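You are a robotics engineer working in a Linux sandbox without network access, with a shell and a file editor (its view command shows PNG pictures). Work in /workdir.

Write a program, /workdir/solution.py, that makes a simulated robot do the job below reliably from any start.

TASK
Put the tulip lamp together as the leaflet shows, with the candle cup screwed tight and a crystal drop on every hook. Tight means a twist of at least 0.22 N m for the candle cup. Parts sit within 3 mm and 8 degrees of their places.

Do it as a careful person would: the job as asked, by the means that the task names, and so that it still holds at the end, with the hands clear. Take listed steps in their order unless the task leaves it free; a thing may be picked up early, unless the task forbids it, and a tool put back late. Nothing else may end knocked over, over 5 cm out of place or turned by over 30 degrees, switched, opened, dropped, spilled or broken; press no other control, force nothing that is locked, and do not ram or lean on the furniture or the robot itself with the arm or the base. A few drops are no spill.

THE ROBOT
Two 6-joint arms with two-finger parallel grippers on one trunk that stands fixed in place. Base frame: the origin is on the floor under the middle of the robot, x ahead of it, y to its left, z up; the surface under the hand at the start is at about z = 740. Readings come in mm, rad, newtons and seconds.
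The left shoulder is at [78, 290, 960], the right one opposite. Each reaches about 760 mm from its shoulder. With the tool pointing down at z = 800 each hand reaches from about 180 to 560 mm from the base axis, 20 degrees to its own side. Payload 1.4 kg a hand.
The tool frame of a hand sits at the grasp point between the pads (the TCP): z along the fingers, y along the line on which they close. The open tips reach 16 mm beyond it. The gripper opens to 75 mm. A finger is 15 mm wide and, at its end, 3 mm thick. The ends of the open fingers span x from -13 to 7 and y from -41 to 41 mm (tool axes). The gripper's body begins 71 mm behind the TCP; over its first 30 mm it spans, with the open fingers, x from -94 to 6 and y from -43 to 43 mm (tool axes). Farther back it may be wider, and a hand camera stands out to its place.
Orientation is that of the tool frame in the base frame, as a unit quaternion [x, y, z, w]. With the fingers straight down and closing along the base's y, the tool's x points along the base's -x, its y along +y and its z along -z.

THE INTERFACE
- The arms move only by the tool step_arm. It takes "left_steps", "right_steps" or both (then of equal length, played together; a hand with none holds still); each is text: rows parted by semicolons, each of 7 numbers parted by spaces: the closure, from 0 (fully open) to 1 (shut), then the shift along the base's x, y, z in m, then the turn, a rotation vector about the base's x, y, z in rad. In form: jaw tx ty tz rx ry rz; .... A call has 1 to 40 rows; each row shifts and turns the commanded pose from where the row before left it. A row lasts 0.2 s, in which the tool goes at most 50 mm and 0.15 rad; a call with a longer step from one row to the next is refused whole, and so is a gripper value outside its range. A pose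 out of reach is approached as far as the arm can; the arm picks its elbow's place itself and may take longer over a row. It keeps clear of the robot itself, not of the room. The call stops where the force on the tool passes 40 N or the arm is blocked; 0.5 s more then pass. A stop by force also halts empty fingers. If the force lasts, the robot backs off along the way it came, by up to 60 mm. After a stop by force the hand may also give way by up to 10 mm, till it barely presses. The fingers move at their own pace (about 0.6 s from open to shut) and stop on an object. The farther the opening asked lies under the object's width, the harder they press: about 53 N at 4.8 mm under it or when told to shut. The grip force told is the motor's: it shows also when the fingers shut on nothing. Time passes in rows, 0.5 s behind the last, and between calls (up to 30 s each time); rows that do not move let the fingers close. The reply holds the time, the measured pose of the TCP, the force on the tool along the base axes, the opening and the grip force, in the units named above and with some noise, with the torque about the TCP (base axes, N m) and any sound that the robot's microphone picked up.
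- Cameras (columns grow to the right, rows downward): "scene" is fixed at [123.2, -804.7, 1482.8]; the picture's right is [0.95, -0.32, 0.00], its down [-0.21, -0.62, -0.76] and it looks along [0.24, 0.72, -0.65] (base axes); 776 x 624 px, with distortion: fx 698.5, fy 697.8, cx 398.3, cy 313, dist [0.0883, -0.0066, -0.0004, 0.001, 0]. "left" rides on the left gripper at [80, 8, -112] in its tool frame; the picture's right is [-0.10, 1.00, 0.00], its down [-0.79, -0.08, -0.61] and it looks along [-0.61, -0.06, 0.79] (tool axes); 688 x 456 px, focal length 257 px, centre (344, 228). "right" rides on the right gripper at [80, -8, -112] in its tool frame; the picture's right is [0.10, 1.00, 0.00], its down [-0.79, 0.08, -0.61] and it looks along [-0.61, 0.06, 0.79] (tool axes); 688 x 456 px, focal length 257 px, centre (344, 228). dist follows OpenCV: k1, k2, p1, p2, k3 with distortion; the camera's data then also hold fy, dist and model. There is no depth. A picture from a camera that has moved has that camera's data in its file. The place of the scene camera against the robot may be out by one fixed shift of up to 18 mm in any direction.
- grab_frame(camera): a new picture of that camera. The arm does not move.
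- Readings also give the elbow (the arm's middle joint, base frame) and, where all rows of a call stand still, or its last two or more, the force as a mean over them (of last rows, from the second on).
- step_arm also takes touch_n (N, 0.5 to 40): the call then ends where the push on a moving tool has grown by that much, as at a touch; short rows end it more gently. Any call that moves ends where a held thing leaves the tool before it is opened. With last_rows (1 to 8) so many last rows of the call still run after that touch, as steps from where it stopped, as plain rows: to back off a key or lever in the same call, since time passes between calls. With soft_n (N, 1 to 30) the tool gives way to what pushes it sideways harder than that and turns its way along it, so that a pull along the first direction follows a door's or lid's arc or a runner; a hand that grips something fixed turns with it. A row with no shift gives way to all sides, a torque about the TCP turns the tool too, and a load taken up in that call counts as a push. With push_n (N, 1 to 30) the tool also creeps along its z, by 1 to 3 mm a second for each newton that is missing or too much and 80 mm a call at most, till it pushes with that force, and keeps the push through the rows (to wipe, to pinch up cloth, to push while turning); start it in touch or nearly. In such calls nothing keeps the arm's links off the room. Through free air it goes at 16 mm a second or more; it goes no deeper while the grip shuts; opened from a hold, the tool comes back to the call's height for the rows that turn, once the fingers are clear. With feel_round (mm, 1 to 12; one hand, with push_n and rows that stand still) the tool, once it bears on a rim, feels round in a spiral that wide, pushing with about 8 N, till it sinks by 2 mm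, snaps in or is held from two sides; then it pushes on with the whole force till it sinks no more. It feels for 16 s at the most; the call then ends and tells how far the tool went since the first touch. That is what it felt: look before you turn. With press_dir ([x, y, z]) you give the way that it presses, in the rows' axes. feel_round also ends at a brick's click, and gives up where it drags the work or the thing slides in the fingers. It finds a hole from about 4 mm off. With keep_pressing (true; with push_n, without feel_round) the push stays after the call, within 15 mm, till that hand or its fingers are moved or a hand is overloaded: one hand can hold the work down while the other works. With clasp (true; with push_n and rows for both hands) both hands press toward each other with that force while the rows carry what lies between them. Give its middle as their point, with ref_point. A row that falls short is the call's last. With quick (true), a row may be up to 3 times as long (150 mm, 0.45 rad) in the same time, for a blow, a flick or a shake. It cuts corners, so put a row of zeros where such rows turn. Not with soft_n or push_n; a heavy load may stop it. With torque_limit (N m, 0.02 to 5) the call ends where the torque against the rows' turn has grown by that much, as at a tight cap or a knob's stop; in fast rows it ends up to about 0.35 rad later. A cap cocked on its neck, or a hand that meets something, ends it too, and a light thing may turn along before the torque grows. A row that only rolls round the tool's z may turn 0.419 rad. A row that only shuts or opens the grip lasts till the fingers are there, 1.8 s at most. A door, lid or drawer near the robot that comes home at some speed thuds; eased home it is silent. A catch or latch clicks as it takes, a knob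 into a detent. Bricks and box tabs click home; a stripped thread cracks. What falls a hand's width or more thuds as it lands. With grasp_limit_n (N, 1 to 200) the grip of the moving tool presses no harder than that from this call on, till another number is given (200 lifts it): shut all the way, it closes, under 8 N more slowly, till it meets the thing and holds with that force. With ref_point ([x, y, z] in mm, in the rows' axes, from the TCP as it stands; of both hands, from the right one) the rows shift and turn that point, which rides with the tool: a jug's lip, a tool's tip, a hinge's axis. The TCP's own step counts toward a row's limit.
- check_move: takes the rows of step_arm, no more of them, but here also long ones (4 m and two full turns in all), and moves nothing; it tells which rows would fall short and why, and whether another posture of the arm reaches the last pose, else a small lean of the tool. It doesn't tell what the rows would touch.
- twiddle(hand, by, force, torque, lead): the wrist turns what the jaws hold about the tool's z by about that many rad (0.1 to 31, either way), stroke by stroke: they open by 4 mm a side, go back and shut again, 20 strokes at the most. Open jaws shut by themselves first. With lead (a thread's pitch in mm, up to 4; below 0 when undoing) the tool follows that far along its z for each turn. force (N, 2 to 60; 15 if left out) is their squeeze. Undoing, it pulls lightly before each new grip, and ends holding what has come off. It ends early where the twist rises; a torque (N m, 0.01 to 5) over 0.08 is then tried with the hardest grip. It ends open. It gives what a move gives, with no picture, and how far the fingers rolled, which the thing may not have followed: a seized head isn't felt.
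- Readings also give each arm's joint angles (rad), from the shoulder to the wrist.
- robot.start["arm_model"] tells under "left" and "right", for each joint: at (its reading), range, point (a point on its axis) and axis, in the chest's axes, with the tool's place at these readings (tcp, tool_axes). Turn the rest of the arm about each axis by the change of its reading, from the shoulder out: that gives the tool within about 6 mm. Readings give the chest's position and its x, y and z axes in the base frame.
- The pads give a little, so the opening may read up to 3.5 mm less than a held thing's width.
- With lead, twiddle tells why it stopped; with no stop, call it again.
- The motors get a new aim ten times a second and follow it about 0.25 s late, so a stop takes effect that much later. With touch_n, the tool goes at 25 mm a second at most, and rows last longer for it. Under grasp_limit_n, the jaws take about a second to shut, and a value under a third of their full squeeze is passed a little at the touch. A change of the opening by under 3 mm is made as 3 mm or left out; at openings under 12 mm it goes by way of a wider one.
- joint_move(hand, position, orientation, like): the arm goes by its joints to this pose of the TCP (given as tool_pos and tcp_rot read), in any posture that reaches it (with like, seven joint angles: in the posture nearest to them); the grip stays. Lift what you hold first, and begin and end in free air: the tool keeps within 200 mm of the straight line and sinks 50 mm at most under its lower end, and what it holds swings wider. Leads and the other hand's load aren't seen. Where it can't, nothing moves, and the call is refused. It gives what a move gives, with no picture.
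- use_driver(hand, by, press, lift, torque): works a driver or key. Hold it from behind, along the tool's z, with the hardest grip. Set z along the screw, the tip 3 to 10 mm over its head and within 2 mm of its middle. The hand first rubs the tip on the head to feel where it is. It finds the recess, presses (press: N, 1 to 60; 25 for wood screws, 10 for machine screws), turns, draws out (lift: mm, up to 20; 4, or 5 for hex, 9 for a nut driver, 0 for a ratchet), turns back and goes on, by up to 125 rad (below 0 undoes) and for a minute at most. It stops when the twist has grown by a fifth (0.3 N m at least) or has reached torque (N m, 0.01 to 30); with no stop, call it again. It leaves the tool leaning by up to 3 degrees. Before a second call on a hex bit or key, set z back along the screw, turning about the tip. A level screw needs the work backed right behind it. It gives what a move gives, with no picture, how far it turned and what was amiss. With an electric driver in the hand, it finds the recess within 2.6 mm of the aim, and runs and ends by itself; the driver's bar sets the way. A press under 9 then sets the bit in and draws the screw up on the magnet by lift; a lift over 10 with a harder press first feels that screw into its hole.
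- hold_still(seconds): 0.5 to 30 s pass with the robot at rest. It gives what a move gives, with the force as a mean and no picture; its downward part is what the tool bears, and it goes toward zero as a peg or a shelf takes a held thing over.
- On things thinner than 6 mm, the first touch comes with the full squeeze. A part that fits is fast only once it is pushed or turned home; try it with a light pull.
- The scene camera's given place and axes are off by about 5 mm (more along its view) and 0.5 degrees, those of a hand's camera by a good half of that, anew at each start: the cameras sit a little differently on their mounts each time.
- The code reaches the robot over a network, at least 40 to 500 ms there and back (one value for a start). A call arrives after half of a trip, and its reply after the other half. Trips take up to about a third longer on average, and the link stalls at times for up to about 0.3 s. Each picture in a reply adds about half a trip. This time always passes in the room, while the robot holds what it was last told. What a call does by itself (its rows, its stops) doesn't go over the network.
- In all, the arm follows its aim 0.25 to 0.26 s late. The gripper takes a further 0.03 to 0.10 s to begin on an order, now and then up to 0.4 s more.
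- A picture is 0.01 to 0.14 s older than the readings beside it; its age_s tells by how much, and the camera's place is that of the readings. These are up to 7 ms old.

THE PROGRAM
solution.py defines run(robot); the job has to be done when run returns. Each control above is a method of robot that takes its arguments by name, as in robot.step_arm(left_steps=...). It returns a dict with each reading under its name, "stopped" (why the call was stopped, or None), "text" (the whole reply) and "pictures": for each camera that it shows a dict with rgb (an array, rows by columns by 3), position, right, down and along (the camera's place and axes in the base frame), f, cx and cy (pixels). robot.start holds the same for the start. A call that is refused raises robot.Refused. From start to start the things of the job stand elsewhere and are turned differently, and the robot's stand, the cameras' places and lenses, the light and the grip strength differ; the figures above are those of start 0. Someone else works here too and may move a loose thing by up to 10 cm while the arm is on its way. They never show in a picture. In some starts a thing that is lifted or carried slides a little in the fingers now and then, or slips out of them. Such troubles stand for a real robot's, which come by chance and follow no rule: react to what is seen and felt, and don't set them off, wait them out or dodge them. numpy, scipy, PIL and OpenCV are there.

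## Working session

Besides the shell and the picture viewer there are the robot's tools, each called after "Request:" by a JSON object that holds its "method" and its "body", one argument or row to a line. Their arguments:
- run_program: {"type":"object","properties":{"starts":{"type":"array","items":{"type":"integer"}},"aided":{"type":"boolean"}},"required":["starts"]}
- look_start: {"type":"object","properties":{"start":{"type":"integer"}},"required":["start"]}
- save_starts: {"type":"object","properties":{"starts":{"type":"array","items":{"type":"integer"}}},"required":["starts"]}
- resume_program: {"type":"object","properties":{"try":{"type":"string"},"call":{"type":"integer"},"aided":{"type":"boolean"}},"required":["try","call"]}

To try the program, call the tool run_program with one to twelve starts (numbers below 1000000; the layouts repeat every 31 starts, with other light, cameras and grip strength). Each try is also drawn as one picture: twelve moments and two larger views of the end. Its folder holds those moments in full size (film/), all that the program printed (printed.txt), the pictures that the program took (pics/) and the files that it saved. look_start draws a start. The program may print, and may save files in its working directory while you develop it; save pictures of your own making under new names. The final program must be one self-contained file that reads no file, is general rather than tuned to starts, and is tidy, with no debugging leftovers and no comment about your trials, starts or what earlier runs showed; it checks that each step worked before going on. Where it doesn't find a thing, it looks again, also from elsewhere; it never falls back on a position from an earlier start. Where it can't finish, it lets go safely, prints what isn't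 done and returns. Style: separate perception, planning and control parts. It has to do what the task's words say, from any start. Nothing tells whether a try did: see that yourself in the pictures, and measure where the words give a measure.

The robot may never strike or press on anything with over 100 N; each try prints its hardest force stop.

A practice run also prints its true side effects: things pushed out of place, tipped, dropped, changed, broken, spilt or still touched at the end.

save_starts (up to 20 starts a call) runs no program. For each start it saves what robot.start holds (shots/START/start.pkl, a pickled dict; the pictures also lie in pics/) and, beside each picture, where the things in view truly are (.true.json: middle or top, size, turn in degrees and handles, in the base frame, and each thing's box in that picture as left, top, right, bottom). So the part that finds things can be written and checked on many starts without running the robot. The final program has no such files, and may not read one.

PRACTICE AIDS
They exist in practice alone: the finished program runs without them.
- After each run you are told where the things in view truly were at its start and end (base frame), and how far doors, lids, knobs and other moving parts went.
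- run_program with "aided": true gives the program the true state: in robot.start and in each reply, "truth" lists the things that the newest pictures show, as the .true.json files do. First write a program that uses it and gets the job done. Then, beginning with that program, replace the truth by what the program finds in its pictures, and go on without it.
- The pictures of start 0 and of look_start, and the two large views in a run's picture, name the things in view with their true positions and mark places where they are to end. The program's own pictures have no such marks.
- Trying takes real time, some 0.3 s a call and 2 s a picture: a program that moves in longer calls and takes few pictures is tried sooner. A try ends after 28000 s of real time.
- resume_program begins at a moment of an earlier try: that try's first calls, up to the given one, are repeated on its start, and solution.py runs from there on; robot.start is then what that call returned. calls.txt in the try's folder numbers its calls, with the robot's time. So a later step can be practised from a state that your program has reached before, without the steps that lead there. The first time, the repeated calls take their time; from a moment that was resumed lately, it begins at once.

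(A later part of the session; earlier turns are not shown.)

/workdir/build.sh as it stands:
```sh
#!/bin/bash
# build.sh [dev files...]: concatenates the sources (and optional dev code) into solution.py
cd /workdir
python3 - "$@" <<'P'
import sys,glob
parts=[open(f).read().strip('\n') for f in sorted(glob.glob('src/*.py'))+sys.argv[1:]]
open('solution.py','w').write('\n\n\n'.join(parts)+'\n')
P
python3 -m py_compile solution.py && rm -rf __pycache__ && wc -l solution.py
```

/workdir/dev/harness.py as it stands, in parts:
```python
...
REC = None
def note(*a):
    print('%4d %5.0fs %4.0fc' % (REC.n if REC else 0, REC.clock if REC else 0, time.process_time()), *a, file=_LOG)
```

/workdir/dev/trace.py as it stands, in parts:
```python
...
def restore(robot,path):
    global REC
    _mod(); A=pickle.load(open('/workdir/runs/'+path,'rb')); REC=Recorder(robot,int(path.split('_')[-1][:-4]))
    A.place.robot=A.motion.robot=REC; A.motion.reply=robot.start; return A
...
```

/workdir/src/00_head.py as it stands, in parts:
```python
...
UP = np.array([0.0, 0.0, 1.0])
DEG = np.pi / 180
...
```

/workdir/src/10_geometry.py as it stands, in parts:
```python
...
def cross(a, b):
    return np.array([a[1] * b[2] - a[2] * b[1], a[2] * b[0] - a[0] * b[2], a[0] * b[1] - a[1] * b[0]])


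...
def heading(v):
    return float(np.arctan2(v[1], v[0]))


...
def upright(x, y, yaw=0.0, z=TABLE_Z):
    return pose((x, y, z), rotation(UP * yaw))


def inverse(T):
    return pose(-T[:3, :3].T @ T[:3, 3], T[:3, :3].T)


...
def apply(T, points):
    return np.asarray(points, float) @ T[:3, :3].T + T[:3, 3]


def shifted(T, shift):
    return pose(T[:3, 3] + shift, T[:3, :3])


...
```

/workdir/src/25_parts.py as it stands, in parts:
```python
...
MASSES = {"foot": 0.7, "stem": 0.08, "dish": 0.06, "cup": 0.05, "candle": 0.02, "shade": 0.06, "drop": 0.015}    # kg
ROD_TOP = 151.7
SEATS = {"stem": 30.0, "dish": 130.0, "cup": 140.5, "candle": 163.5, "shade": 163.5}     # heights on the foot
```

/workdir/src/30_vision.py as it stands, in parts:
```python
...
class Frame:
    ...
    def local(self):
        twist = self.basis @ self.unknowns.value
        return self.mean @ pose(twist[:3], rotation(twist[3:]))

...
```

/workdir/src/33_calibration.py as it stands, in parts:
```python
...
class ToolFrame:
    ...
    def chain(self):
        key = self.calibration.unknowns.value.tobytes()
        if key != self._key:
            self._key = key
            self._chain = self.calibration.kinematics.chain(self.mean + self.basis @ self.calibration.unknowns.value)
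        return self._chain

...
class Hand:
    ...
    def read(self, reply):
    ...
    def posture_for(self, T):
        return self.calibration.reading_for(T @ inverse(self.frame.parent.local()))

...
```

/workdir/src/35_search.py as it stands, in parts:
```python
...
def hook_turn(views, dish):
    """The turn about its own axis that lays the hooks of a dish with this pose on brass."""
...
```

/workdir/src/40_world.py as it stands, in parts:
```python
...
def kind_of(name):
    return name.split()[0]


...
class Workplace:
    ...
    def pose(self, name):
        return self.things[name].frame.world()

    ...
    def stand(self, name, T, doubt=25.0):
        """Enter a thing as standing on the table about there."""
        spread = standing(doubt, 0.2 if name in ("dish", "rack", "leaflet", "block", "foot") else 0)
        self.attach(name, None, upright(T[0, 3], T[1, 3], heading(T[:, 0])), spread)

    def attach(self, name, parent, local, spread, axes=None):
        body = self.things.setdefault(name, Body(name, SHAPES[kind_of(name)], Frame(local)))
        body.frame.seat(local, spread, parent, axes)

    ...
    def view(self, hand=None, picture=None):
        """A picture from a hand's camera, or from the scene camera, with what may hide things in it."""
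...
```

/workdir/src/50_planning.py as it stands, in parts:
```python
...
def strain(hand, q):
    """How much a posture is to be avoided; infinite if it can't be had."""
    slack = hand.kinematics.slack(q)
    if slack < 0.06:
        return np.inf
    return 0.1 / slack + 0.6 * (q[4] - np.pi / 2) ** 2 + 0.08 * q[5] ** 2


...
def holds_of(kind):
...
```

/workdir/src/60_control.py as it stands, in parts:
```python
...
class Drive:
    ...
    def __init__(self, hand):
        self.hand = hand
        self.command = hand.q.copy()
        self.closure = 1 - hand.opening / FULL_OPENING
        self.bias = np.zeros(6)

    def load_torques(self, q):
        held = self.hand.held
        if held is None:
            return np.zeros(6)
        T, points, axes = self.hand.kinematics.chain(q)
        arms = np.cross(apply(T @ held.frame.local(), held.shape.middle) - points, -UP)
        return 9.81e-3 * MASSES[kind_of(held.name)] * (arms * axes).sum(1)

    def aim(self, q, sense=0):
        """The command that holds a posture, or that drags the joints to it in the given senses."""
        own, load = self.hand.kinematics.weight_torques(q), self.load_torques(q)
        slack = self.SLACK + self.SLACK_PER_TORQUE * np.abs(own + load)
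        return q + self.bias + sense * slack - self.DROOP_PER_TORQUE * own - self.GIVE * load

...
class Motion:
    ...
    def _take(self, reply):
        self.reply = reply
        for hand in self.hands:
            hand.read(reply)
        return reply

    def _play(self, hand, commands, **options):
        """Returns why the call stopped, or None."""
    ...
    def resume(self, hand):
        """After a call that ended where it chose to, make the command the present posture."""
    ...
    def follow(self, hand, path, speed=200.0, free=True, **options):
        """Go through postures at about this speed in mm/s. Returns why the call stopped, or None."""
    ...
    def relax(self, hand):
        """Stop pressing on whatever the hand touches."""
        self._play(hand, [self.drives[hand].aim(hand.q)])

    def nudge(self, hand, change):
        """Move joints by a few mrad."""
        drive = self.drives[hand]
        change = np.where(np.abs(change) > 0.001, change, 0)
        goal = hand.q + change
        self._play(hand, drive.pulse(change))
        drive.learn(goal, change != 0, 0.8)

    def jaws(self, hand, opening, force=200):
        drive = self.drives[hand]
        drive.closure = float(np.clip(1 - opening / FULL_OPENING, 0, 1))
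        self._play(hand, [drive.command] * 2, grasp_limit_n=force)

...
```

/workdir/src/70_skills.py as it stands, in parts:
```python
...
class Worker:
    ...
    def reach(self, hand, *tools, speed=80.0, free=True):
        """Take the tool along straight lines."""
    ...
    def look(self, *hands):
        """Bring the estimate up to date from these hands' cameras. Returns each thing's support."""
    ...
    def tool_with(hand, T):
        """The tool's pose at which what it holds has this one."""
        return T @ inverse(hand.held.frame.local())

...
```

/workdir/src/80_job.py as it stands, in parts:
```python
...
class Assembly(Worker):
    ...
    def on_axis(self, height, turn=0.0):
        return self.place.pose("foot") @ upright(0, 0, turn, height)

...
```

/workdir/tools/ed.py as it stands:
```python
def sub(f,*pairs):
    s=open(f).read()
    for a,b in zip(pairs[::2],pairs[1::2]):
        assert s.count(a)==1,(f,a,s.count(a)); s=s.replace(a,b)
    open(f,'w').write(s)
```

```bash
cd /workdir; cut -c1-330 runs/017*/log.txt
```

```text
 119     0s    0c enter cup L 0.21 5.00
 121     0s    1c   search rack False 
 121     0s    1c  look LR fo:49/155 sh:61/267 di:50/429 ra:19/14 st:29/14 cu:63/341 | cup[ -1.2   0.7 174. ] lean0.2 TRUE c[-2.  1.] z175.0 t0 ft0
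 122   230s    1c  follow L miss[-0.7 -0.3  0.6] q[ 1  2 -5  8  1  1] bias[-1  1 -9  7  2  1] load[18 12 -1 -2] F[ 0  0 -1] 
 124   230s    2c  look LR fo:51/165 sh:60/271 di:46/420 cu:65/332 | cup[  1.   -0.  157.8] lean0.5 TRUE c[0. 0.] z159.0 t0 ft0
 124   230s    2c  trim L True 0.08
 125   233s    2c  follow L miss[-0.5 -0.3 -1.7] q[ 1  5 -1  2  0  0] bias[-1  1 -9  7  2  1] load[18 11 -1 -2] F[-1  0 -1] 
 127   233s    2c  look LR fo:55/166 sh:56/249 di:48/403 st:30/14 cu:61/338 | cup[  0.1   0.4 149.1] lean1.1 TRUE c[0. 0.] z150.0 t1 ft0
 128   250s    2c REPLY twiddle None | fingers rolled: 3.142 strokes: 2
 128   250s    2c [ 0.1  0.6  1.3  1.3  1.6 -1.1] 69.6 [445.7, 323.8, 913.8]
 129   250s    2c [('lamp foot', [439.0, 321.0, 816.0], 113.0, 0, [740.0, 892.0]), ('drip dish', [439.0, 321.0, 877.0], -15.0, 0, [870.0, 884.0]), ('candle cup', [439.0, 321.0, 904.0], -70.0, 0, [883.0, 924.0])]
 130   269s    2c REPLY twiddle None | fingers rolled: 3.142 strokes: 2
 130   269s    2c [ 0.   0.6  1.4  1.2  1.6 -1.1] 69.3 [443.1, 325.7, 909.0]
 131   269s    2c [('lamp foot', [435.0, 324.0, 816.0], 107.0, 0, [740.0, 892.0]), ('drip dish', [435.0, 325.0, 877.0], -21.0, 0, [870.0, 884.0]), ('candle cup', [435.0, 324.0, 903.0], 115.0, 0, [883.0, 924.0])]
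 132   288s    2c REPLY twiddle None | fingers rolled: 3.142 strokes: 2
 132   288s    2c [ 0.   0.6  1.4  1.2  1.6 -1. ] 69.3 [441.9, 327.4, 906.7]
 133   288s    2c [('lamp foot', [434.0, 325.0, 816.0], 106.0, 0, [740.0, 892.0]), ('drip dish', [435.0, 326.0, 877.0], -22.0, 0, [870.0, 884.0]), ('candle cup', [434.0, 325.0, 902.0], -60.0, 0, [882.0, 923.0])]
 134   306s    2c REPLY twiddle None | fingers rolled: 3.142 strokes: 2
 134   306s    2c [ 0.   0.6  1.4  1.2  1.6 -1. ] 68.6 [438.9, 330.5, 900.5]
 135   306s    2c [('lamp foot', [434.0, 326.0, 816.0], 105.0, 0, [740.0, 892.0]), ('drip dish', [435.0, 326.0, 878.0], -17.0, 3, [866.0, 889.0]), ('candle cup', [434.0, 326.0, 902.0], 126.0, 0, [881.0, 922.0])]
```

```bash
cd /workdir; ls runs/017_start27/*.pkl; cat > dev/p_res.py <<'E'
def tr(M,cam='right'):
    r=M.robot.grab_frame(camera=cam); note([(t['name'][-4:],t['centre'][:2],t['yaw'],t['tilt'],t['foot_top_z'][0]) for t in r['truth'] if t['name'] in('candle cup','lamp foot','drip dish')])
def run(robot):
    A=restore(robot,'017_start27/snap_cupon_127.pkl'); W=A.place; M=A.motion; hand=W.hands[0]
    try:
        hold=holds_of('cup')[0]
        turn=heading((inverse(W.pose('foot'))@W.pose('cup'))[:,0])
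        A.reach(hand,A.tool_with(hand,A.on_axis(142,turn)),speed=30,free=False)
        hand.held=None; M.jaws(hand,72); M.relax(hand); W.attach('cup',W.things['foot'].frame,upright(0,0,0,143.5),(.3,.3,2,0,0,0))
        A.look(*W.hands); tr(M)
        tool=lambda a:upright(*W.pose('cup')[:2,3],a*DEG,W.pose('cup')[2,3])@hold.tool
        ok=[a for a in range(-180,180,10) if strain(hand,hand.posture_for(tool(a)))<np.inf]; note(ok)
        now=heading(-hand.tool()[:,0])/DEG
        arc=lambda a,b:[hand.posture_for(tool(x)) for x in np.linspace(a,b,int(abs(a-b)/5)+2)[1:]]
        for k in range(10):
            M.follow(hand,arc(now,60),250); M.jaws(hand,0,25)
            for a,b in ((60,0),(0,-60)):
                M.follow(hand,arc(a,b),150,free=False); note('M',M.reply['left_moment'],'lag',(M.drives[hand].command-hand.q)[5]*1000); tr(M)
            M.jaws(hand,72); now=-60; A.look(hand)
    except Exception:
        note(traceback.format_exc())
E
./build.sh dev/harness.py dev/trace.py dev/p_res.py
```

```text
runs/017_start27/calls.pkl
runs/017_start27/snap_cupon_127.pkl
2101 solution.py
```

Request:
{"method": "resume_program", "body": {
  "try": "017_start27",
  "call": 127,
  "aided": true
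}}

```text
start 27: the program ran to its end; ended at 430 s after 86 calls; force stops 0; side effects: none; picture: runs/018_start27/film.png
truly, at the start (base frame, mm): lamp foot middle [483.0, 5.0, 816.0], turned 88.0 degrees; lamp stem middle [467.0, 171.0, 790.0], turned -31.0 degrees; drip dish middle [301.0, 69.0, 747.0], turned 39.0 degrees; crystal drop middle [480.0, -137.0, 782.0], turned -30.0 degrees; crystal drop middle [444.0, -197.0, 782.0], turned -30.0 degrees; crystal drop middle [409.0, -257.0, 782.0], turned -30.0 degrees; crystal drop middle [540.0, -172.0, 782.0], turned -30.0 degrees; crystal drop middle [505.0, -232.0, 782.0], turned -30.0 degrees; crystal drop middle [469.0, -293.0, 782.0], turned -30.0 degrees; stub candle middle [269.0, 395.0, 780.0], turned -68.0 degrees; tulip shade middle [645.0, 373.0, 801.0], turned 77.0 degrees; candle cup middle [353.0, 223.0, 760.0], turned 93.0 degrees; prism rack middle [475.0, -215.0, 754.0], turned -120.0 degrees; candle block middle [410.0, 440.0, 752.0], turned -90.0 degrees
truly, at the end (base frame, mm): lamp foot middle [437.0, 316.0, 816.0], turned 9.0 degrees; lamp stem middle [437.0, 316.0, 820.0], turned -119.0 degrees; drip dish middle [437.0, 316.0, 877.0], turned -118.0 degrees; crystal drop middle [480.0, -137.0, 782.0], turned -30.0 degrees; crystal drop middle [444.0, -197.0, 782.0], turned -30.0 degrees; crystal drop middle [409.0, -257.0, 782.0], turned -30.0 degrees; crystal drop middle [540.0, -172.0, 782.0], turned -30.0 degrees; crystal drop middle [505.0, -232.0, 782.0], turned -30.0 degrees; crystal drop middle [469.0, -293.0, 782.0], turned -30.0 degrees; stub candle middle [269.0, 395.0, 780.0], turned -68.0 degrees; tulip shade middle [645.0, 373.0, 801.0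], turned 77.0 degrees; candle cup middle [437.0, 316.0, 900.0], turned -12.0 degrees; candle block middle [410.0, 440.0, 752.0], turned -90.0 degrees
```

```bash
cd /workdir; grep -v -e jaws -e look runs/018*/log.txt | sed 's/bias.*F/F/' | cut -c6-200
```

```text
  236s    0c follow L miss[-1.3  0.  -1.1] q[ 0 -4 11 -6  0  2] F[ 5 -1  0] 
  239s    1c [('foot', [441.0, 317.0], 118.0, 0, 740.0), ('dish', [440.0, 317.0], -9.0, 0, 870.0), (' cup', [441.0, 317.0], 103.0, 0, 884.0)]
  239s    1c [-110, -100, -90, -80, -70, -60, -50, -40, -30, -20, -10, 0, 10, 20, 30, 40, 50, 60, 70, 80, 90, 100, 110, 120]
  247s    1c follow L miss[ 0.3 -1.6 -1.4] q[  1  -3  11 -11  -6   7] F[2 0 1] 
  253s    1c follow L miss[-0.1  1.6 -1.1] q[-3  5 -3  3  0 -7] F[-3 -1  1] 
  253s    1c M [0.09, 0.08, 0.05] lag -14.261823946362721
  253s    1c [('foot', [441.0, 317.0], 118.0, 0, 740.0), ('dish', [440.0, 317.0], -10.0, 0, 870.0), (' cup', [441.0, 317.0], 43.0, 0, 883.0)]
  257s    1c follow L miss[-0.8  1.7 -1.6] q[-1  4  2  1  6 -6] F[4 0 2] 
  257s    1c M [-0.25, 0.23, 0.06] lag -13.870042161820418
  257s    1c [('foot', [441.0, 317.0], 117.0, 0, 740.0), ('dish', [441.0, 317.0], -10.0, 0, 870.0), (' cup', [441.0, 317.0], -16.0, 0, 883.0)]
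  259s    1c  search leaflet False 
  266s    1c follow L miss[ 0.2 -2.2 -0.5] q[ 3  3 -1  2 -6  6] F[0 0 0] 
  272s    1c follow L miss[-0.6  1.1  0.1] q[ 1 -4  6 -3  6 -8] F[-4  0  1] 
  272s    1c M [-0.05, -0.09, 0.05] lag -13.723704637092514
  272s    1c [('foot', [441.0, 317.0], 117.0, 0, 740.0), ('dish', [441.0, 317.0], -10.0, 0, 870.0), (' cup', [441.0, 317.0], -76.0, 0, 883.0)]
  276s    1c follow L miss[ 0.4  2.4 -0.8] q[  0  14 -14  14  13  -8] F[2 0 0] 
  276s    1c M [-0.08, 0.28, 0.06] lag -13.53640405572043
  276s    1c [('foot', [441.0, 316.0], 117.0, 0, 740.0), ('dish', [440.0, 316.0], -11.0, 0, 869.0), (' cup', [440.0, 316.0], -136.0, 1, 883.0)]
  278s    2c  search leaflet False 
  285s    2c follow L miss[ 0.  -2.3 -0.9] q[ 3  3  0  0 -7  1] F[1 0 0] 
  291s    2c follow L miss[-1.   1.1 -0.2] q[  1   1   1   3   6 -12] F[-3  0  0] 
  291s    2c M [-0.11, 0.02, 0.05] lag -17.16126167242013
  291s    2c [('foot', [441.0, 316.0], 117.0, 0, 740.0), ('dish', [441.0, 317.0], -11.0, 0, 870.0), (' cup', [441.0, 316.0], 165.0, 0, 883.0)]
  295s    2c follow L miss[-0.2  2.8 -1.1] q[ 0  9 -6  8 17 -4] F[4 0 2] 
  295s    2c M [-0.04, 0.34, 0.06] lag -9.362863673212152
  295s    2c [('foot', [441.0, 316.0], 116.0, 0, 740.0), ('dish', [440.0, 317.0], -11.0, 0, 870.0), (' cup', [440.0, 316.0], 104.0, 0, 883.0)]
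  297s    2c  search leaflet False 
  304s    2c follow L miss[-0.  -2.3 -1. ] q[ 4  0  5 -4 -5  3] F[2 1 0] 
  310s    2c follow L miss[-1.6  1.4 -0.3] q[  1   0   2   4   7 -12] F[-4  0  0] 
  310s    2c M [-0.06, 0.0, 0.07] lag -15.595779931479626
  310s    2c [('foot', [441.0, 316.0], 116.0, 0, 740.0), ('dish', [442.0, 316.0], -11.0, 0, 870.0), (' cup', [441.0, 316.0], 45.0, 0, 882.0)]
  314s    2c follow L miss[-1.1  3.2 -0.7] q[ 1  3  1  5 19 -8] F[4 0 0] 
  314s    2c M [-0.18, 0.35, 0.04] lag -11.79826520825178
  314s    2c [('foot', [441.0, 316.0], 116.0, 0, 740.0), ('dish', [441.0, 316.0], -12.0, 0, 870.0), (' cup', [441.0, 316.0], -15.0, 0, 882.0)]
  316s    3c  search leaflet False 
  323s    3c follow L miss[ 0.2 -1.7 -0.9] q[ 3  0  4 -4 -3  4] F[0 1 0] 
  329s    3c follow L miss[-1.1  1.5 -0. ] q[ 0  1 -1  5  7 -9] F[-3  1  0] 
  329s    3c M [0.0, 0.06, 0.03] lag -11.681534941391833
  329s    3c [('foot', [441.0, 316.0], 116.0, 0, 740.0), ('dish', [442.0, 316.0], -12.0, 0, 870.0), (' cup', [441.0, 316.0], -75.0, 0, 882.0)]
  333s    3c follow L miss[-0.6  3.  -0.7] q[ 2  6 -3  6 21 -3] F[3 0 2] 
  333s    3c M [-0.12, 0.38, 0.1] lag -5.36581238286804
  333s    3c [('foot', [441.0, 315.0], 115.0, 0, 740.0), ('dish', [441.0, 316.0], -12.0, 0, 870.0), (' cup', [441.0, 315.0], -135.0, 0, 882.0)]
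  335s    3c  search leaflet False 
  342s    3c follow L miss[ 1.2 -2.2  0.2] q[ 5 -1  0 -3 -1  5] F[3 1 1] 
  348s    3c follow L miss[-0.8  1.5  1. ] q[ 0  0 -4  7  7 -9] F[-4 -1  0] 
  348s    3c M [0.0, 0.08, 0.07] lag -9.347618211067443
  348s    3c [('foot', [441.0, 315.0], 115.0, 0, 740.0), ('dish', [442.0, 316.0], -12.0, 0, 870.0), (' cup', [441.0, 315.0], 165.0, 0, 881.0)]
  352s    3c follow L miss[-0.7  2.6  0.5] q[ 1  3 -4  7 19  0] F[5 1 0] 
  352s    3c M [-0.02, 0.33, 0.07] lag -0.3384849162527681
  352s    3c [('foot', [441.0, 315.0], 115.0, 0, 740.0), ('dish', [441.0, 316.0], -12.0, 0, 870.0), (' cup', [441.0, 315.0], 105.0, 0, 881.0)]
  354s    4c  search leaflet False 
  361s    4c follow L miss[ 1.1 -1.5  0.3] q[ 3  0 -1 -3 -2  5] F[2 0 1] 
  367s    4c follow L miss[0.9 2.6 1. ] q[ -2  11 -20  16   7 -11] F[-3  0  0] 
  367s    4c M [0.01, 0.0, 0.05] lag -10.423375229648371
  367s    4c [('foot', [440.0, 313.0], 113.0, 0, 740.0), ('dish', [441.0, 314.0], -15.0, 0, 870.0), (' cup', [440.0, 313.0], 46.0, 0, 881.0)]
  371s    4c follow L miss[0.2 3.7 0.8] q[  0   9 -12  13  22  -4] F[5 0 2] 
  371s    4c M [-0.06, 0.3, 0.04] lag -3.0879920491051482
  371s    4c [('foot', [441.0, 313.0], 113.0, 0, 740.0), ('dish', [441.0, 314.0], -15.0, 0, 870.0), (' cup', [441.0, 313.0], -15.0, 0, 881.0)]
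  373s    4c  search leaflet False 
  373s    4c  search block False 
  380s    4c follow L miss[ 0.9 -1.1  1. ] q[ 4 -1 -3  1  2  5] F[2 1 0] 
  386s    4c follow L miss[-0.3  2.6  1.7] q[ -3   4 -13  14   4 -13] F[-2 -1 -2] 
  386s    4c M [-0.02, 0.04, 0.04] lag -10.466444513383601
  386s    4c [('foot', [440.0, 313.0], 112.0, 0, 740.0), ('dish', [441.0, 313.0], -16.0, 0, 870.0), (' cup', [440.0, 313.0], -74.0, 0, 881.0)]
  390s    4c follow L miss[-0.7  4.   1.3] q[  0   3  -6  12  22 -13] F[ 4  0 -1] 
  390s    4c M [0.02, 0.07, 0.06] lag -10.182112951651945
  390s    4c [('foot', [440.0, 313.0], 112.0, 0, 740.0), ('dish', [440.0, 313.0], -16.0, 0, 870.0), (' cup', [440.0, 313.0], -134.0, 0, 880.0)]
  392s    5c  search leaflet False 
  399s    5c follow L miss[ 0.5 -1.3  0.8] q[ 3  4 -9  8  0  3] F[1 0 0] 
  405s    5c follow L miss[0.3 2.9 1.4] q[ -4  -1  -5   4   6 -10] F[-4 -1  0] 
  405s    5c M [0.23, 0.02, 0.08] lag -5.99170765749513
  405s    5c [('foot', [439.0, 312.0], 110.0, 0, 740.0), ('dish', [440.0, 312.0], -17.0, 0, 870.0), (' cup', [439.0, 312.0], 166.0, 0, 880.0)]
  409s    5c follow L miss[-0.2  4.4  1. ] q[ -1   8 -11  14  24  -7] F[4 0 1] 
  409s    5c M [-0.13, 0.2, 0.06] lag -3.342054664262739
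  409s    5c [('foot', [439.0, 312.0], 110.0, 0, 740.0), ('dish', [440.0, 312.0], -18.0, 0, 870.0), (' cup', [439.0, 312.0], 106.0, 0, 880.0)]
  411s    6c  search leaflet False 
  418s    6c follow L miss[ 0.6 -1.4  0.7] q[ 4 -1 -2  1  1  7] F[0 0 0] 
  424s    6c follow L miss[3.3 1.9 1.3] q[  0  -3  -3 -10   3 -28] F[-5 -1  0] 
  424s    6c M [0.22, -0.12, 0.19] lag -21.616634075641795
  424s    6c [('foot', [435.0, 312.0], 68.0, 0, 740.0), ('dish', [435.0, 312.0], -60.0, 0, 870.0), (' cup', [435.0, 312.0], 48.0, 0, 880.0)]
  428s    6c follow L miss[1.9 0.7 0.7] q[  3   5 -10   7   8 -27] F[2 1 0] 
  428s    6c M [0.09, -0.14, 0.23] lag -20.410164603311685
  428s    6c [('foot', [437.0, 316.0], 10.0, 0, 740.0), ('dish', [437.0, 316.0], -118.0, 0, 870.0), (' cup', [437.0, 316.0], -11.0, 0, 880.0)]
  430s    6c  search leaflet False 
```

```bash
cd /workdir
python3 - <<'E'
exec(open('tools/ed.py').read())
sub('src/60_control.py','''        held = self.hand.held
        if held is None:
            return np.zeros(6)
        T, points, axes = self.hand.kinematics.chain(q)
        arms = np.cross(apply(T @ held.frame.local(), held.shape.middle) - points, -UP)
        return 9.81e-3 * MASSES[kind_of(held.name)] * (arms * axes).sum(1)''',
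'''        """What the weight of the thing held, or the hand's push, puts on each joint."""
        held = self.hand.held
        T, points, axes = self.hand.kinematics.chain(q)
        point = apply(T @ held.frame.local(), held.shape.middle) if held else T[:3, 3]
        weight = 9.81 * MASSES[kind_of(held.name)] if held else 0.0
        return (weight - self.push) * (np.cross(point - points, -UP) * axes).sum(1) / 1000''',
'''        self.bias = np.zeros(6)
''','''        self.bias = np.zeros(6)
        self.push = 0.0             # N, straight down
''','''    def nudge(self''','''    def bear_down(self, hand, force):
        """Push straight down with this force, also through the moves that follow."""
        drive, commands = self.drives[hand], []
        for drive.push in np.linspace(drive.push, force, 5)[1:]:
            commands.append(drive.aim(hand.q))
        return self._play(hand, commands)

    def nudge(self''')
sub('src/25_parts.py','"cup": 140.5, "candle": 163.5, "shade": 163.5','"cup": 140.0, "candle": 163.0, "shade": 163.0')
E
cat > dev/p_res.py <<'E'
def tr(M,cam='right'):
    r=M.robot.grab_frame(camera=cam); return [(t['name'][-4:],t['centre'][:2],t['yaw'],t['tilt'],t['foot_top_z'][0]) for t in r['truth'] if t['name'] in('candle cup','lamp foot','drip dish')]
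def run(robot):
    A=restore(robot,'017_start27/snap_cupon_127.pkl'); W=A.place; M=A.motion; hand=W.hands[0]; REC.n=213
    try:
        hand.held=None; W.attach('cup',W.things['foot'].frame,upright(0,0,0,140),(.3,.3,1,0,0,0)); M._take(robot.start); M.drives[hand].closure=0.04; M.resume(hand)
        W.stand('foot',shifted(W.pose('foot'),(-4,-1,0)),5); W.attach('dish',W.things['foot'].frame,upright(0,0,0,130),(.5,.5,1,0,0,.2))
        W.things['dish'].frame.mean=upright(0,0,hook_turn([W.view(hand)],W.pose('dish')),130)
        A.look(*W.hands); hold=holds_of('cup')[0]
        tool=lambda a:upright(*W.pose('cup')[:2,3],a*DEG,W.pose('cup')[2,3])@hold.tool
        now=heading(-hand.tool()[:,0])/DEG
        arc=lambda a,b:[hand.posture_for(tool(x)) for x in np.linspace(a,b,int(abs(a-b)/5)+2)[1:]]
        M.follow(hand,arc(now,50),250); M.jaws(hand,0); a=50
        for push in (10,20,30):
            M.bear_down(hand,push); note('push',push,M.reply['left_wrist_force'],tr(M))
            for k in range(7):
                M.follow(hand,arc(a,a-3),50,free=False); a-=3; note('M',M.reply['left_moment'],M.reply['left_wrist_force'],'lag %.0f'%((M.drives[hand].command-hand.q)[5]*1000),tr(M))
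        M.bear_down(hand,0); M.jaws(hand,72); note(tr(M))
    except Exception:
        note(traceback.format_exc())
E
./build.sh dev/harness.py dev/trace.py dev/p_res.py
```

```text
2108 solution.py
```

Request:
{"method": "resume_program", "body": {
  "try": "018_start27",
  "call": 213,
  "aided": true
}}

```text
start 27: the program ran to its end; ended at 430 s after 0 calls; force stops 0; side effects: none; picture: runs/019_start27/film.png
truly, at the start (base frame, mm): lamp foot middle [483.0, 5.0, 816.0], turned 88.0 degrees; lamp stem middle [467.0, 171.0, 790.0], turned -31.0 degrees; drip dish middle [301.0, 69.0, 747.0], turned 39.0 degrees; crystal drop middle [480.0, -137.0, 782.0], turned -30.0 degrees; crystal drop middle [444.0, -197.0, 782.0], turned -30.0 degrees; crystal drop middle [409.0, -257.0, 782.0], turned -30.0 degrees; crystal drop middle [540.0, -172.0, 782.0], turned -30.0 degrees; crystal drop middle [505.0, -232.0, 782.0], turned -30.0 degrees; crystal drop middle [469.0, -293.0, 782.0], turned -30.0 degrees; stub candle middle [269.0, 395.0, 780.0], turned -68.0 degrees; tulip shade middle [645.0, 373.0, 801.0], turned 77.0 degrees; candle cup middle [353.0, 223.0, 760.0], turned 93.0 degrees; prism rack middle [475.0, -215.0, 754.0], turned -120.0 degrees; candle block middle [410.0, 440.0, 752.0], turned -90.0 degrees
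truly, at the end (base frame, mm): lamp foot middle [437.0, 316.0, 816.0], turned 9.0 degrees; lamp stem middle [437.0, 316.0, 820.0], turned -119.0 degrees; drip dish middle [437.0, 316.0, 877.0], turned -118.0 degrees; crystal drop middle [480.0, -137.0, 782.0], turned -30.0 degrees; crystal drop middle [444.0, -197.0, 782.0], turned -30.0 degrees; crystal drop middle [409.0, -257.0, 782.0], turned -30.0 degrees; crystal drop middle [540.0, -172.0, 782.0], turned -30.0 degrees; crystal drop middle [505.0, -232.0, 782.0], turned -30.0 degrees; crystal drop middle [469.0, -293.0, 782.0], turned -30.0 degrees; stub candle middle [269.0, 395.0, 780.0], turned -68.0 degrees; tulip shade middle [645.0, 373.0, 801.0], turned 77.0 degrees; candle cup middle [437.0, 316.0, 900.0], turned -12.0 degrees; candle block middle [410.0, 440.0, 752.0], turned -90.0 degrees
```

```bash
cd /workdir; grep -v -e jaws -e follow runs/019*/log.txt | sed 's/bias.*F/F/' | cut -c6-220; grep follow runs/019*/log.txt | tail -2
```

```text
    0s    1c Traceback (most recent call last):
e "solution.py", line 2094, in run
and.held=None; W.attach('cup',W.things['foot'].frame,upright(0,0,0,140),(.3,.3,1,0,0,0)); M._take(robot.start); M.drives[hand].closure=0.04; M.resume(hand)
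                                                                                                                                             ~~~~~~~~^^^^^^
e "solution.py", line 1672, in resume
rive.command = drive.aim(hand.q)
               ~~~~~~~~~^^^^^^^^
e "solution.py", line 1609, in aim
wn, load = self.hand.kinematics.weight_torques(q), self.load_torques(q)
                                                   ~~~~~~~~~~~~~~~~~^^^
e "solution.py", line 1605, in load_torques
eturn (weight - self.push) * (np.cross(point - points, -UP) * axes).sum(1) / 1000
                ^^^^^^^^^
buteError: 'Drive' object has no attribute 'push'. Did you mean: 'pulse'?
```

```bash
cd /workdir; echo "Drive.push=0.0" >> dev/trace.py; ./build.sh dev/harness.py dev/trace.py dev/p_res.py
```

```text
2109 solution.py
```

Request:
{"method": "resume_program", "body": {
  "try": "018_start27",
  "call": 213,
  "aided": true
}}

```text
start 27: the program ran to its end; ended at 503 s after 57 calls; force stops 0; side effects: none; picture: runs/020_start27/film.png
truly, at the start (base frame, mm): lamp foot middle [483.0, 5.0, 816.0], turned 88.0 degrees; lamp stem middle [467.0, 171.0, 790.0], turned -31.0 degrees; drip dish middle [301.0, 69.0, 747.0], turned 39.0 degrees; crystal drop middle [480.0, -137.0, 782.0], turned -30.0 degrees; crystal drop middle [444.0, -197.0, 782.0], turned -30.0 degrees; crystal drop middle [409.0, -257.0, 782.0], turned -30.0 degrees; crystal drop middle [540.0, -172.0, 782.0], turned -30.0 degrees; crystal drop middle [505.0, -232.0, 782.0], turned -30.0 degrees; crystal drop middle [469.0, -293.0, 782.0], turned -30.0 degrees; stub candle middle [269.0, 395.0, 780.0], turned -68.0 degrees; tulip shade middle [645.0, 373.0, 801.0], turned 77.0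 degrees; candle cup middle [353.0, 223.0, 760.0], turned 93.0 degrees; prism rack middle [475.0, -215.0, 754.0], turned -120.0 degrees; candle block middle [410.0, 440.0, 752.0], turned -90.0 degrees
truly, at the end (base frame, mm): lamp foot middle [422.0, 313.0, 816.0], turned -25.0 degrees; lamp stem middle [422.0, 312.0, 820.0], turned -154.0 degrees; drip dish middle [422.0, 312.0, 877.0], turned -154.0 degrees; crystal drop middle [480.0, -137.0, 782.0], turned -30.0 degrees; crystal drop middle [444.0, -197.0, 782.0], turned -30.0 degrees; crystal drop middle [409.0, -257.0, 782.0], turned -30.0 degrees; crystal drop middle [540.0, -172.0, 782.0], turned -30.0 degrees; crystal drop middle [505.0, -232.0, 782.0], turned -30.0 degrees; crystal drop middle [469.0, -293.0, 782.0], turned -30.0 degrees; stub candle middle [269.0, 395.0, 780.0], turned -68.0 degrees; tulip shade middle [645.0, 373.0, 801.0], turned 77.0 degrees; candle cup middle [422.0, 313.0, 900.0], turned -66.0 degrees; candle block middle [410.0, 440.0, 752.0], turned -90.0 degrees
```

```bash
cd /workdir; grep -v -e jaws -e follow runs/020*/log.txt | sed 's/bias.*F/F/' | cut -c6-220; grep follow runs/020*/log.txt | tail -2
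```

```text
  431s    1c look LR fo:52/167 sh:59/281 di:46/377 cu:52/379 | cup[  0.3   0.1 138.7] lean0.0 TRUE c[0. 0.] z140.0 t0 ft0
  441s    1c push 10 [1.3, 0.6, 8.2] [('foot', [437.0, 316.0], 9.0, 0, 740.0), ('dish', [437.0, 316.0], -118.0, 0, 870.0), (' cup', [437.0, 316.0], -12.0, 0, 880.0)]
  443s    1c M [0.39, 0.54, 0.14] [3.2, -0.1, 9.4] lag -34 [('foot', [436.0, 315.0], 8.0, 0, 740.0), ('dish', [437.0, 315.0], -119.0, 0, 870.0), (' cup', [436.0, 315.0], -13.0, 0, 880.0)]
  445s    1c M [0.47, 0.22, 0.24] [-1.9, -0.9, 7.9] lag -43 [('foot', [435.0, 314.0], 7.0, 0, 740.0), ('dish', [435.0, 314.0], -121.0, 0, 870.0), (' cup', [435.0, 314.0], -15.0, 0, 880.0)]
  448s    1c M [0.42, 0.29, 0.32] [-0.8, -1.0, 8.9] lag -48 [('foot', [435.0, 314.0], 6.0, 0, 740.0), ('dish', [435.0, 314.0], -122.0, 0, 870.0), (' cup', [435.0, 314.0], -18.0, 0, 880.0)]
  450s    1c M [0.43, 0.21, 0.35] [-1.8, -0.9, 9.1] lag -52 [('foot', [434.0, 314.0], 5.0, 0, 740.0), ('dish', [434.0, 313.0], -123.0, 0, 870.0), (' cup', [434.0, 314.0], -21.0, 0, 880.0)]
  452s    1c M [0.22, 0.16, 0.35] [-3.0, -1.2, 8.2] lag -52 [('foot', [433.0, 314.0], 3.0, 0, 740.0), ('dish', [433.0, 313.0], -125.0, 0, 870.0), (' cup', [433.0, 314.0], -23.0, 0, 880.0)]
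  455s    1c M [0.12, 0.01, 0.44] [-3.2, 0.1, 9.5] lag -60 [('foot', [433.0, 314.0], 2.0, 0, 740.0), ('dish', [433.0, 314.0], -126.0, 0, 870.0), (' cup', [433.0, 314.0], -26.0, 0, 880.0)]
  458s    1c M [0.09, 0.08, 0.37] [-2.0, -0.8, 6.0] lag -49 [('foot', [432.0, 314.0], -2.0, 0, 740.0), ('dish', [432.0, 314.0], -129.0, 0, 870.0), (' cup', [432.0, 314.0], -29.0, 0, 880.0)]
  459s    1c push 20 [2.1, 0.2, 16.9] [('foot', [432.0, 314.0], -2.0, 0, 740.0), ('dish', [432.0, 314.0], -129.0, 0, 870.0), (' cup', [432.0, 314.0], -29.0, 0, 880.0)]
  462s    1c M [0.28, 0.3, 0.51] [0.6, -0.6, 18.4] lag -69 [('foot', [432.0, 314.0], -2.0, 0, 740.0), ('dish', [432.0, 314.0], -129.0, 0, 870.0), (' cup', [431.0, 314.0], -31.0, 0, 880.0)]
  464s    1c M [0.16, 0.25, 0.58] [0.7, -0.1, 16.5] lag -75 [('foot', [431.0, 314.0], -2.0, 0, 740.0), ('dish', [432.0, 313.0], -130.0, 0, 870.0), (' cup', [431.0, 314.0], -33.0, 0, 880.0)]
  467s    1c M [0.2, 0.01, 0.6] [-3.3, -1.1, 15.8] lag -77 [('foot', [430.0, 313.0], -4.0, 0, 740.0), ('dish', [431.0, 313.0], -132.0, 0, 870.0), (' cup', [430.0, 313.0], -36.0, 0, 880.0)]
  470s    1c M [0.24, -0.03, 0.66] [-2.8, -0.7, 16.7] lag -81 [('foot', [430.0, 314.0], -5.0, 0, 740.0), ('dish', [430.0, 313.0], -133.0, 0, 870.0), (' cup', [430.0, 314.0], -39.0, 0, 880.0)]
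  472s    1c M [0.17, 0.11, 0.63] [0.3, -0.3, 15.6] lag -80 [('foot', [429.0, 314.0], -8.0, 0, 740.0), ('dish', [429.0, 313.0], -136.0, 0, 870.0), (' cup', [429.0, 314.0], -42.0, 0, 880.0)]
  475s    1c M [0.1, -0.03, 0.69] [-1.6, -0.8, 15.6] lag -82 [('foot', [428.0, 314.0], -10.0, 0, 740.0), ('dish', [428.0, 313.0], -138.0, 0, 870.0), (' cup', [428.0, 314.0], -45.0, 0, 880.0)]
  478s    1c M [0.16, -0.01, 0.61] [-1.2, -1.0, 14.8] lag -75 [('foot', [428.0, 314.0], -13.0, 0, 740.0), ('dish', [428.0, 314.0], -141.0, 0, 870.0), (' cup', [428.0, 314.0], -48.0, 0, 880.0)]
  479s    1c push 30 [1.3, 1.3, 25.6] [('foot', [428.0, 314.0], -13.0, 0, 740.0), ('dish', [428.0, 314.0], -141.0, 0, 870.0), (' cup', [428.0, 314.0], -48.0, 0, 880.0)]
  482s    1c M [0.04, 0.15, 0.77] [-0.4, 0.0, 24.6] lag -96 [('foot', [428.0, 314.0], -13.0, 0, 740.0), ('dish', [428.0, 314.0], -141.0, 0, 870.0), (' cup', [428.0, 314.0], -49.0, 0, 880.0)]
  485s    1c M [0.16, 0.09, 0.86] [1.8, 0.1, 25.4] lag -103 [('foot', [427.0, 314.0], -14.0, 0, 740.0), ('dish', [428.0, 314.0], -142.0, 0, 870.0), (' cup', [427.0, 314.0], -52.0, 0, 880.0)]
  488s    1c M [0.13, 0.08, 0.89] [3.9, -0.3, 26.6] lag -111 [('foot', [427.0, 314.0], -15.0, 0, 740.0), ('dish', [427.0, 313.0], -143.0, 0, 870.0), (' cup', [427.0, 314.0], -54.0, 0, 880.0)]
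  491s    1c M [0.19, 0.06, 0.8] [2.3, -1.5, 25.8] lag -103 [('foot', [426.0, 313.0], -18.0, 0, 740.0), ('dish', [426.0, 313.0], -146.0, 0, 870.0), (' cup', [426.0, 313.0], -57.0, 0, 880.0)]
  494s    1c M [0.19, 0.03, 0.79] [-0.6, -1.7, 22.7] lag -97 [('foot', [424.0, 313.0], -21.0, 0, 740.0), ('dish', [425.0, 313.0], -149.0, 0, 870.0), (' cup', [424.0, 313.0], -61.0, 0, 880.0)]
  496s    1c M [0.19, 0.02, 0.82] [1.5, -1.6, 25.4] lag -107 [('foot', [423.0, 313.0], -22.0, 0, 740.0), ('dish', [424.0, 312.0], -150.0, 0, 870.0), (' cup', [423.0, 313.0], -63.0, 0, 880.0)]
  499s    1c M [0.25, -0.02, 0.76] [0.3, -2.5, 25.0] lag -97 [('foot', [422.0, 313.0], -25.0, 0, 740.0), ('dish', [422.0, 312.0], -154.0, 0, 870.0), (' cup', [422.0, 313.0], -66.0, 0, 880.0)]
  502s    1c [('foot', [422.0, 313.0], -25.0, 0, 740.0), ('dish', [422.0, 312.0], -154.0, 0, 870.0), (' cup', [422.0, 313.0], -66.0, 0, 880.0)]
 264   496s    1c follow L miss[11.5  4.1  3.6] q[   3  -12   -6  -37    3 -100] bias[-1  0 -5  6 -1  2] load[-1038  -584   169    17] F[ 2 -2 25] 
 266   499s    1c follow L miss[11.1  4.3  2.4] q[  1 -16   6 -47   4 -90] bias[-1  0 -5  6 -1  2] load[-1039  -583   170    25] F[ 0 -2 25] 
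```

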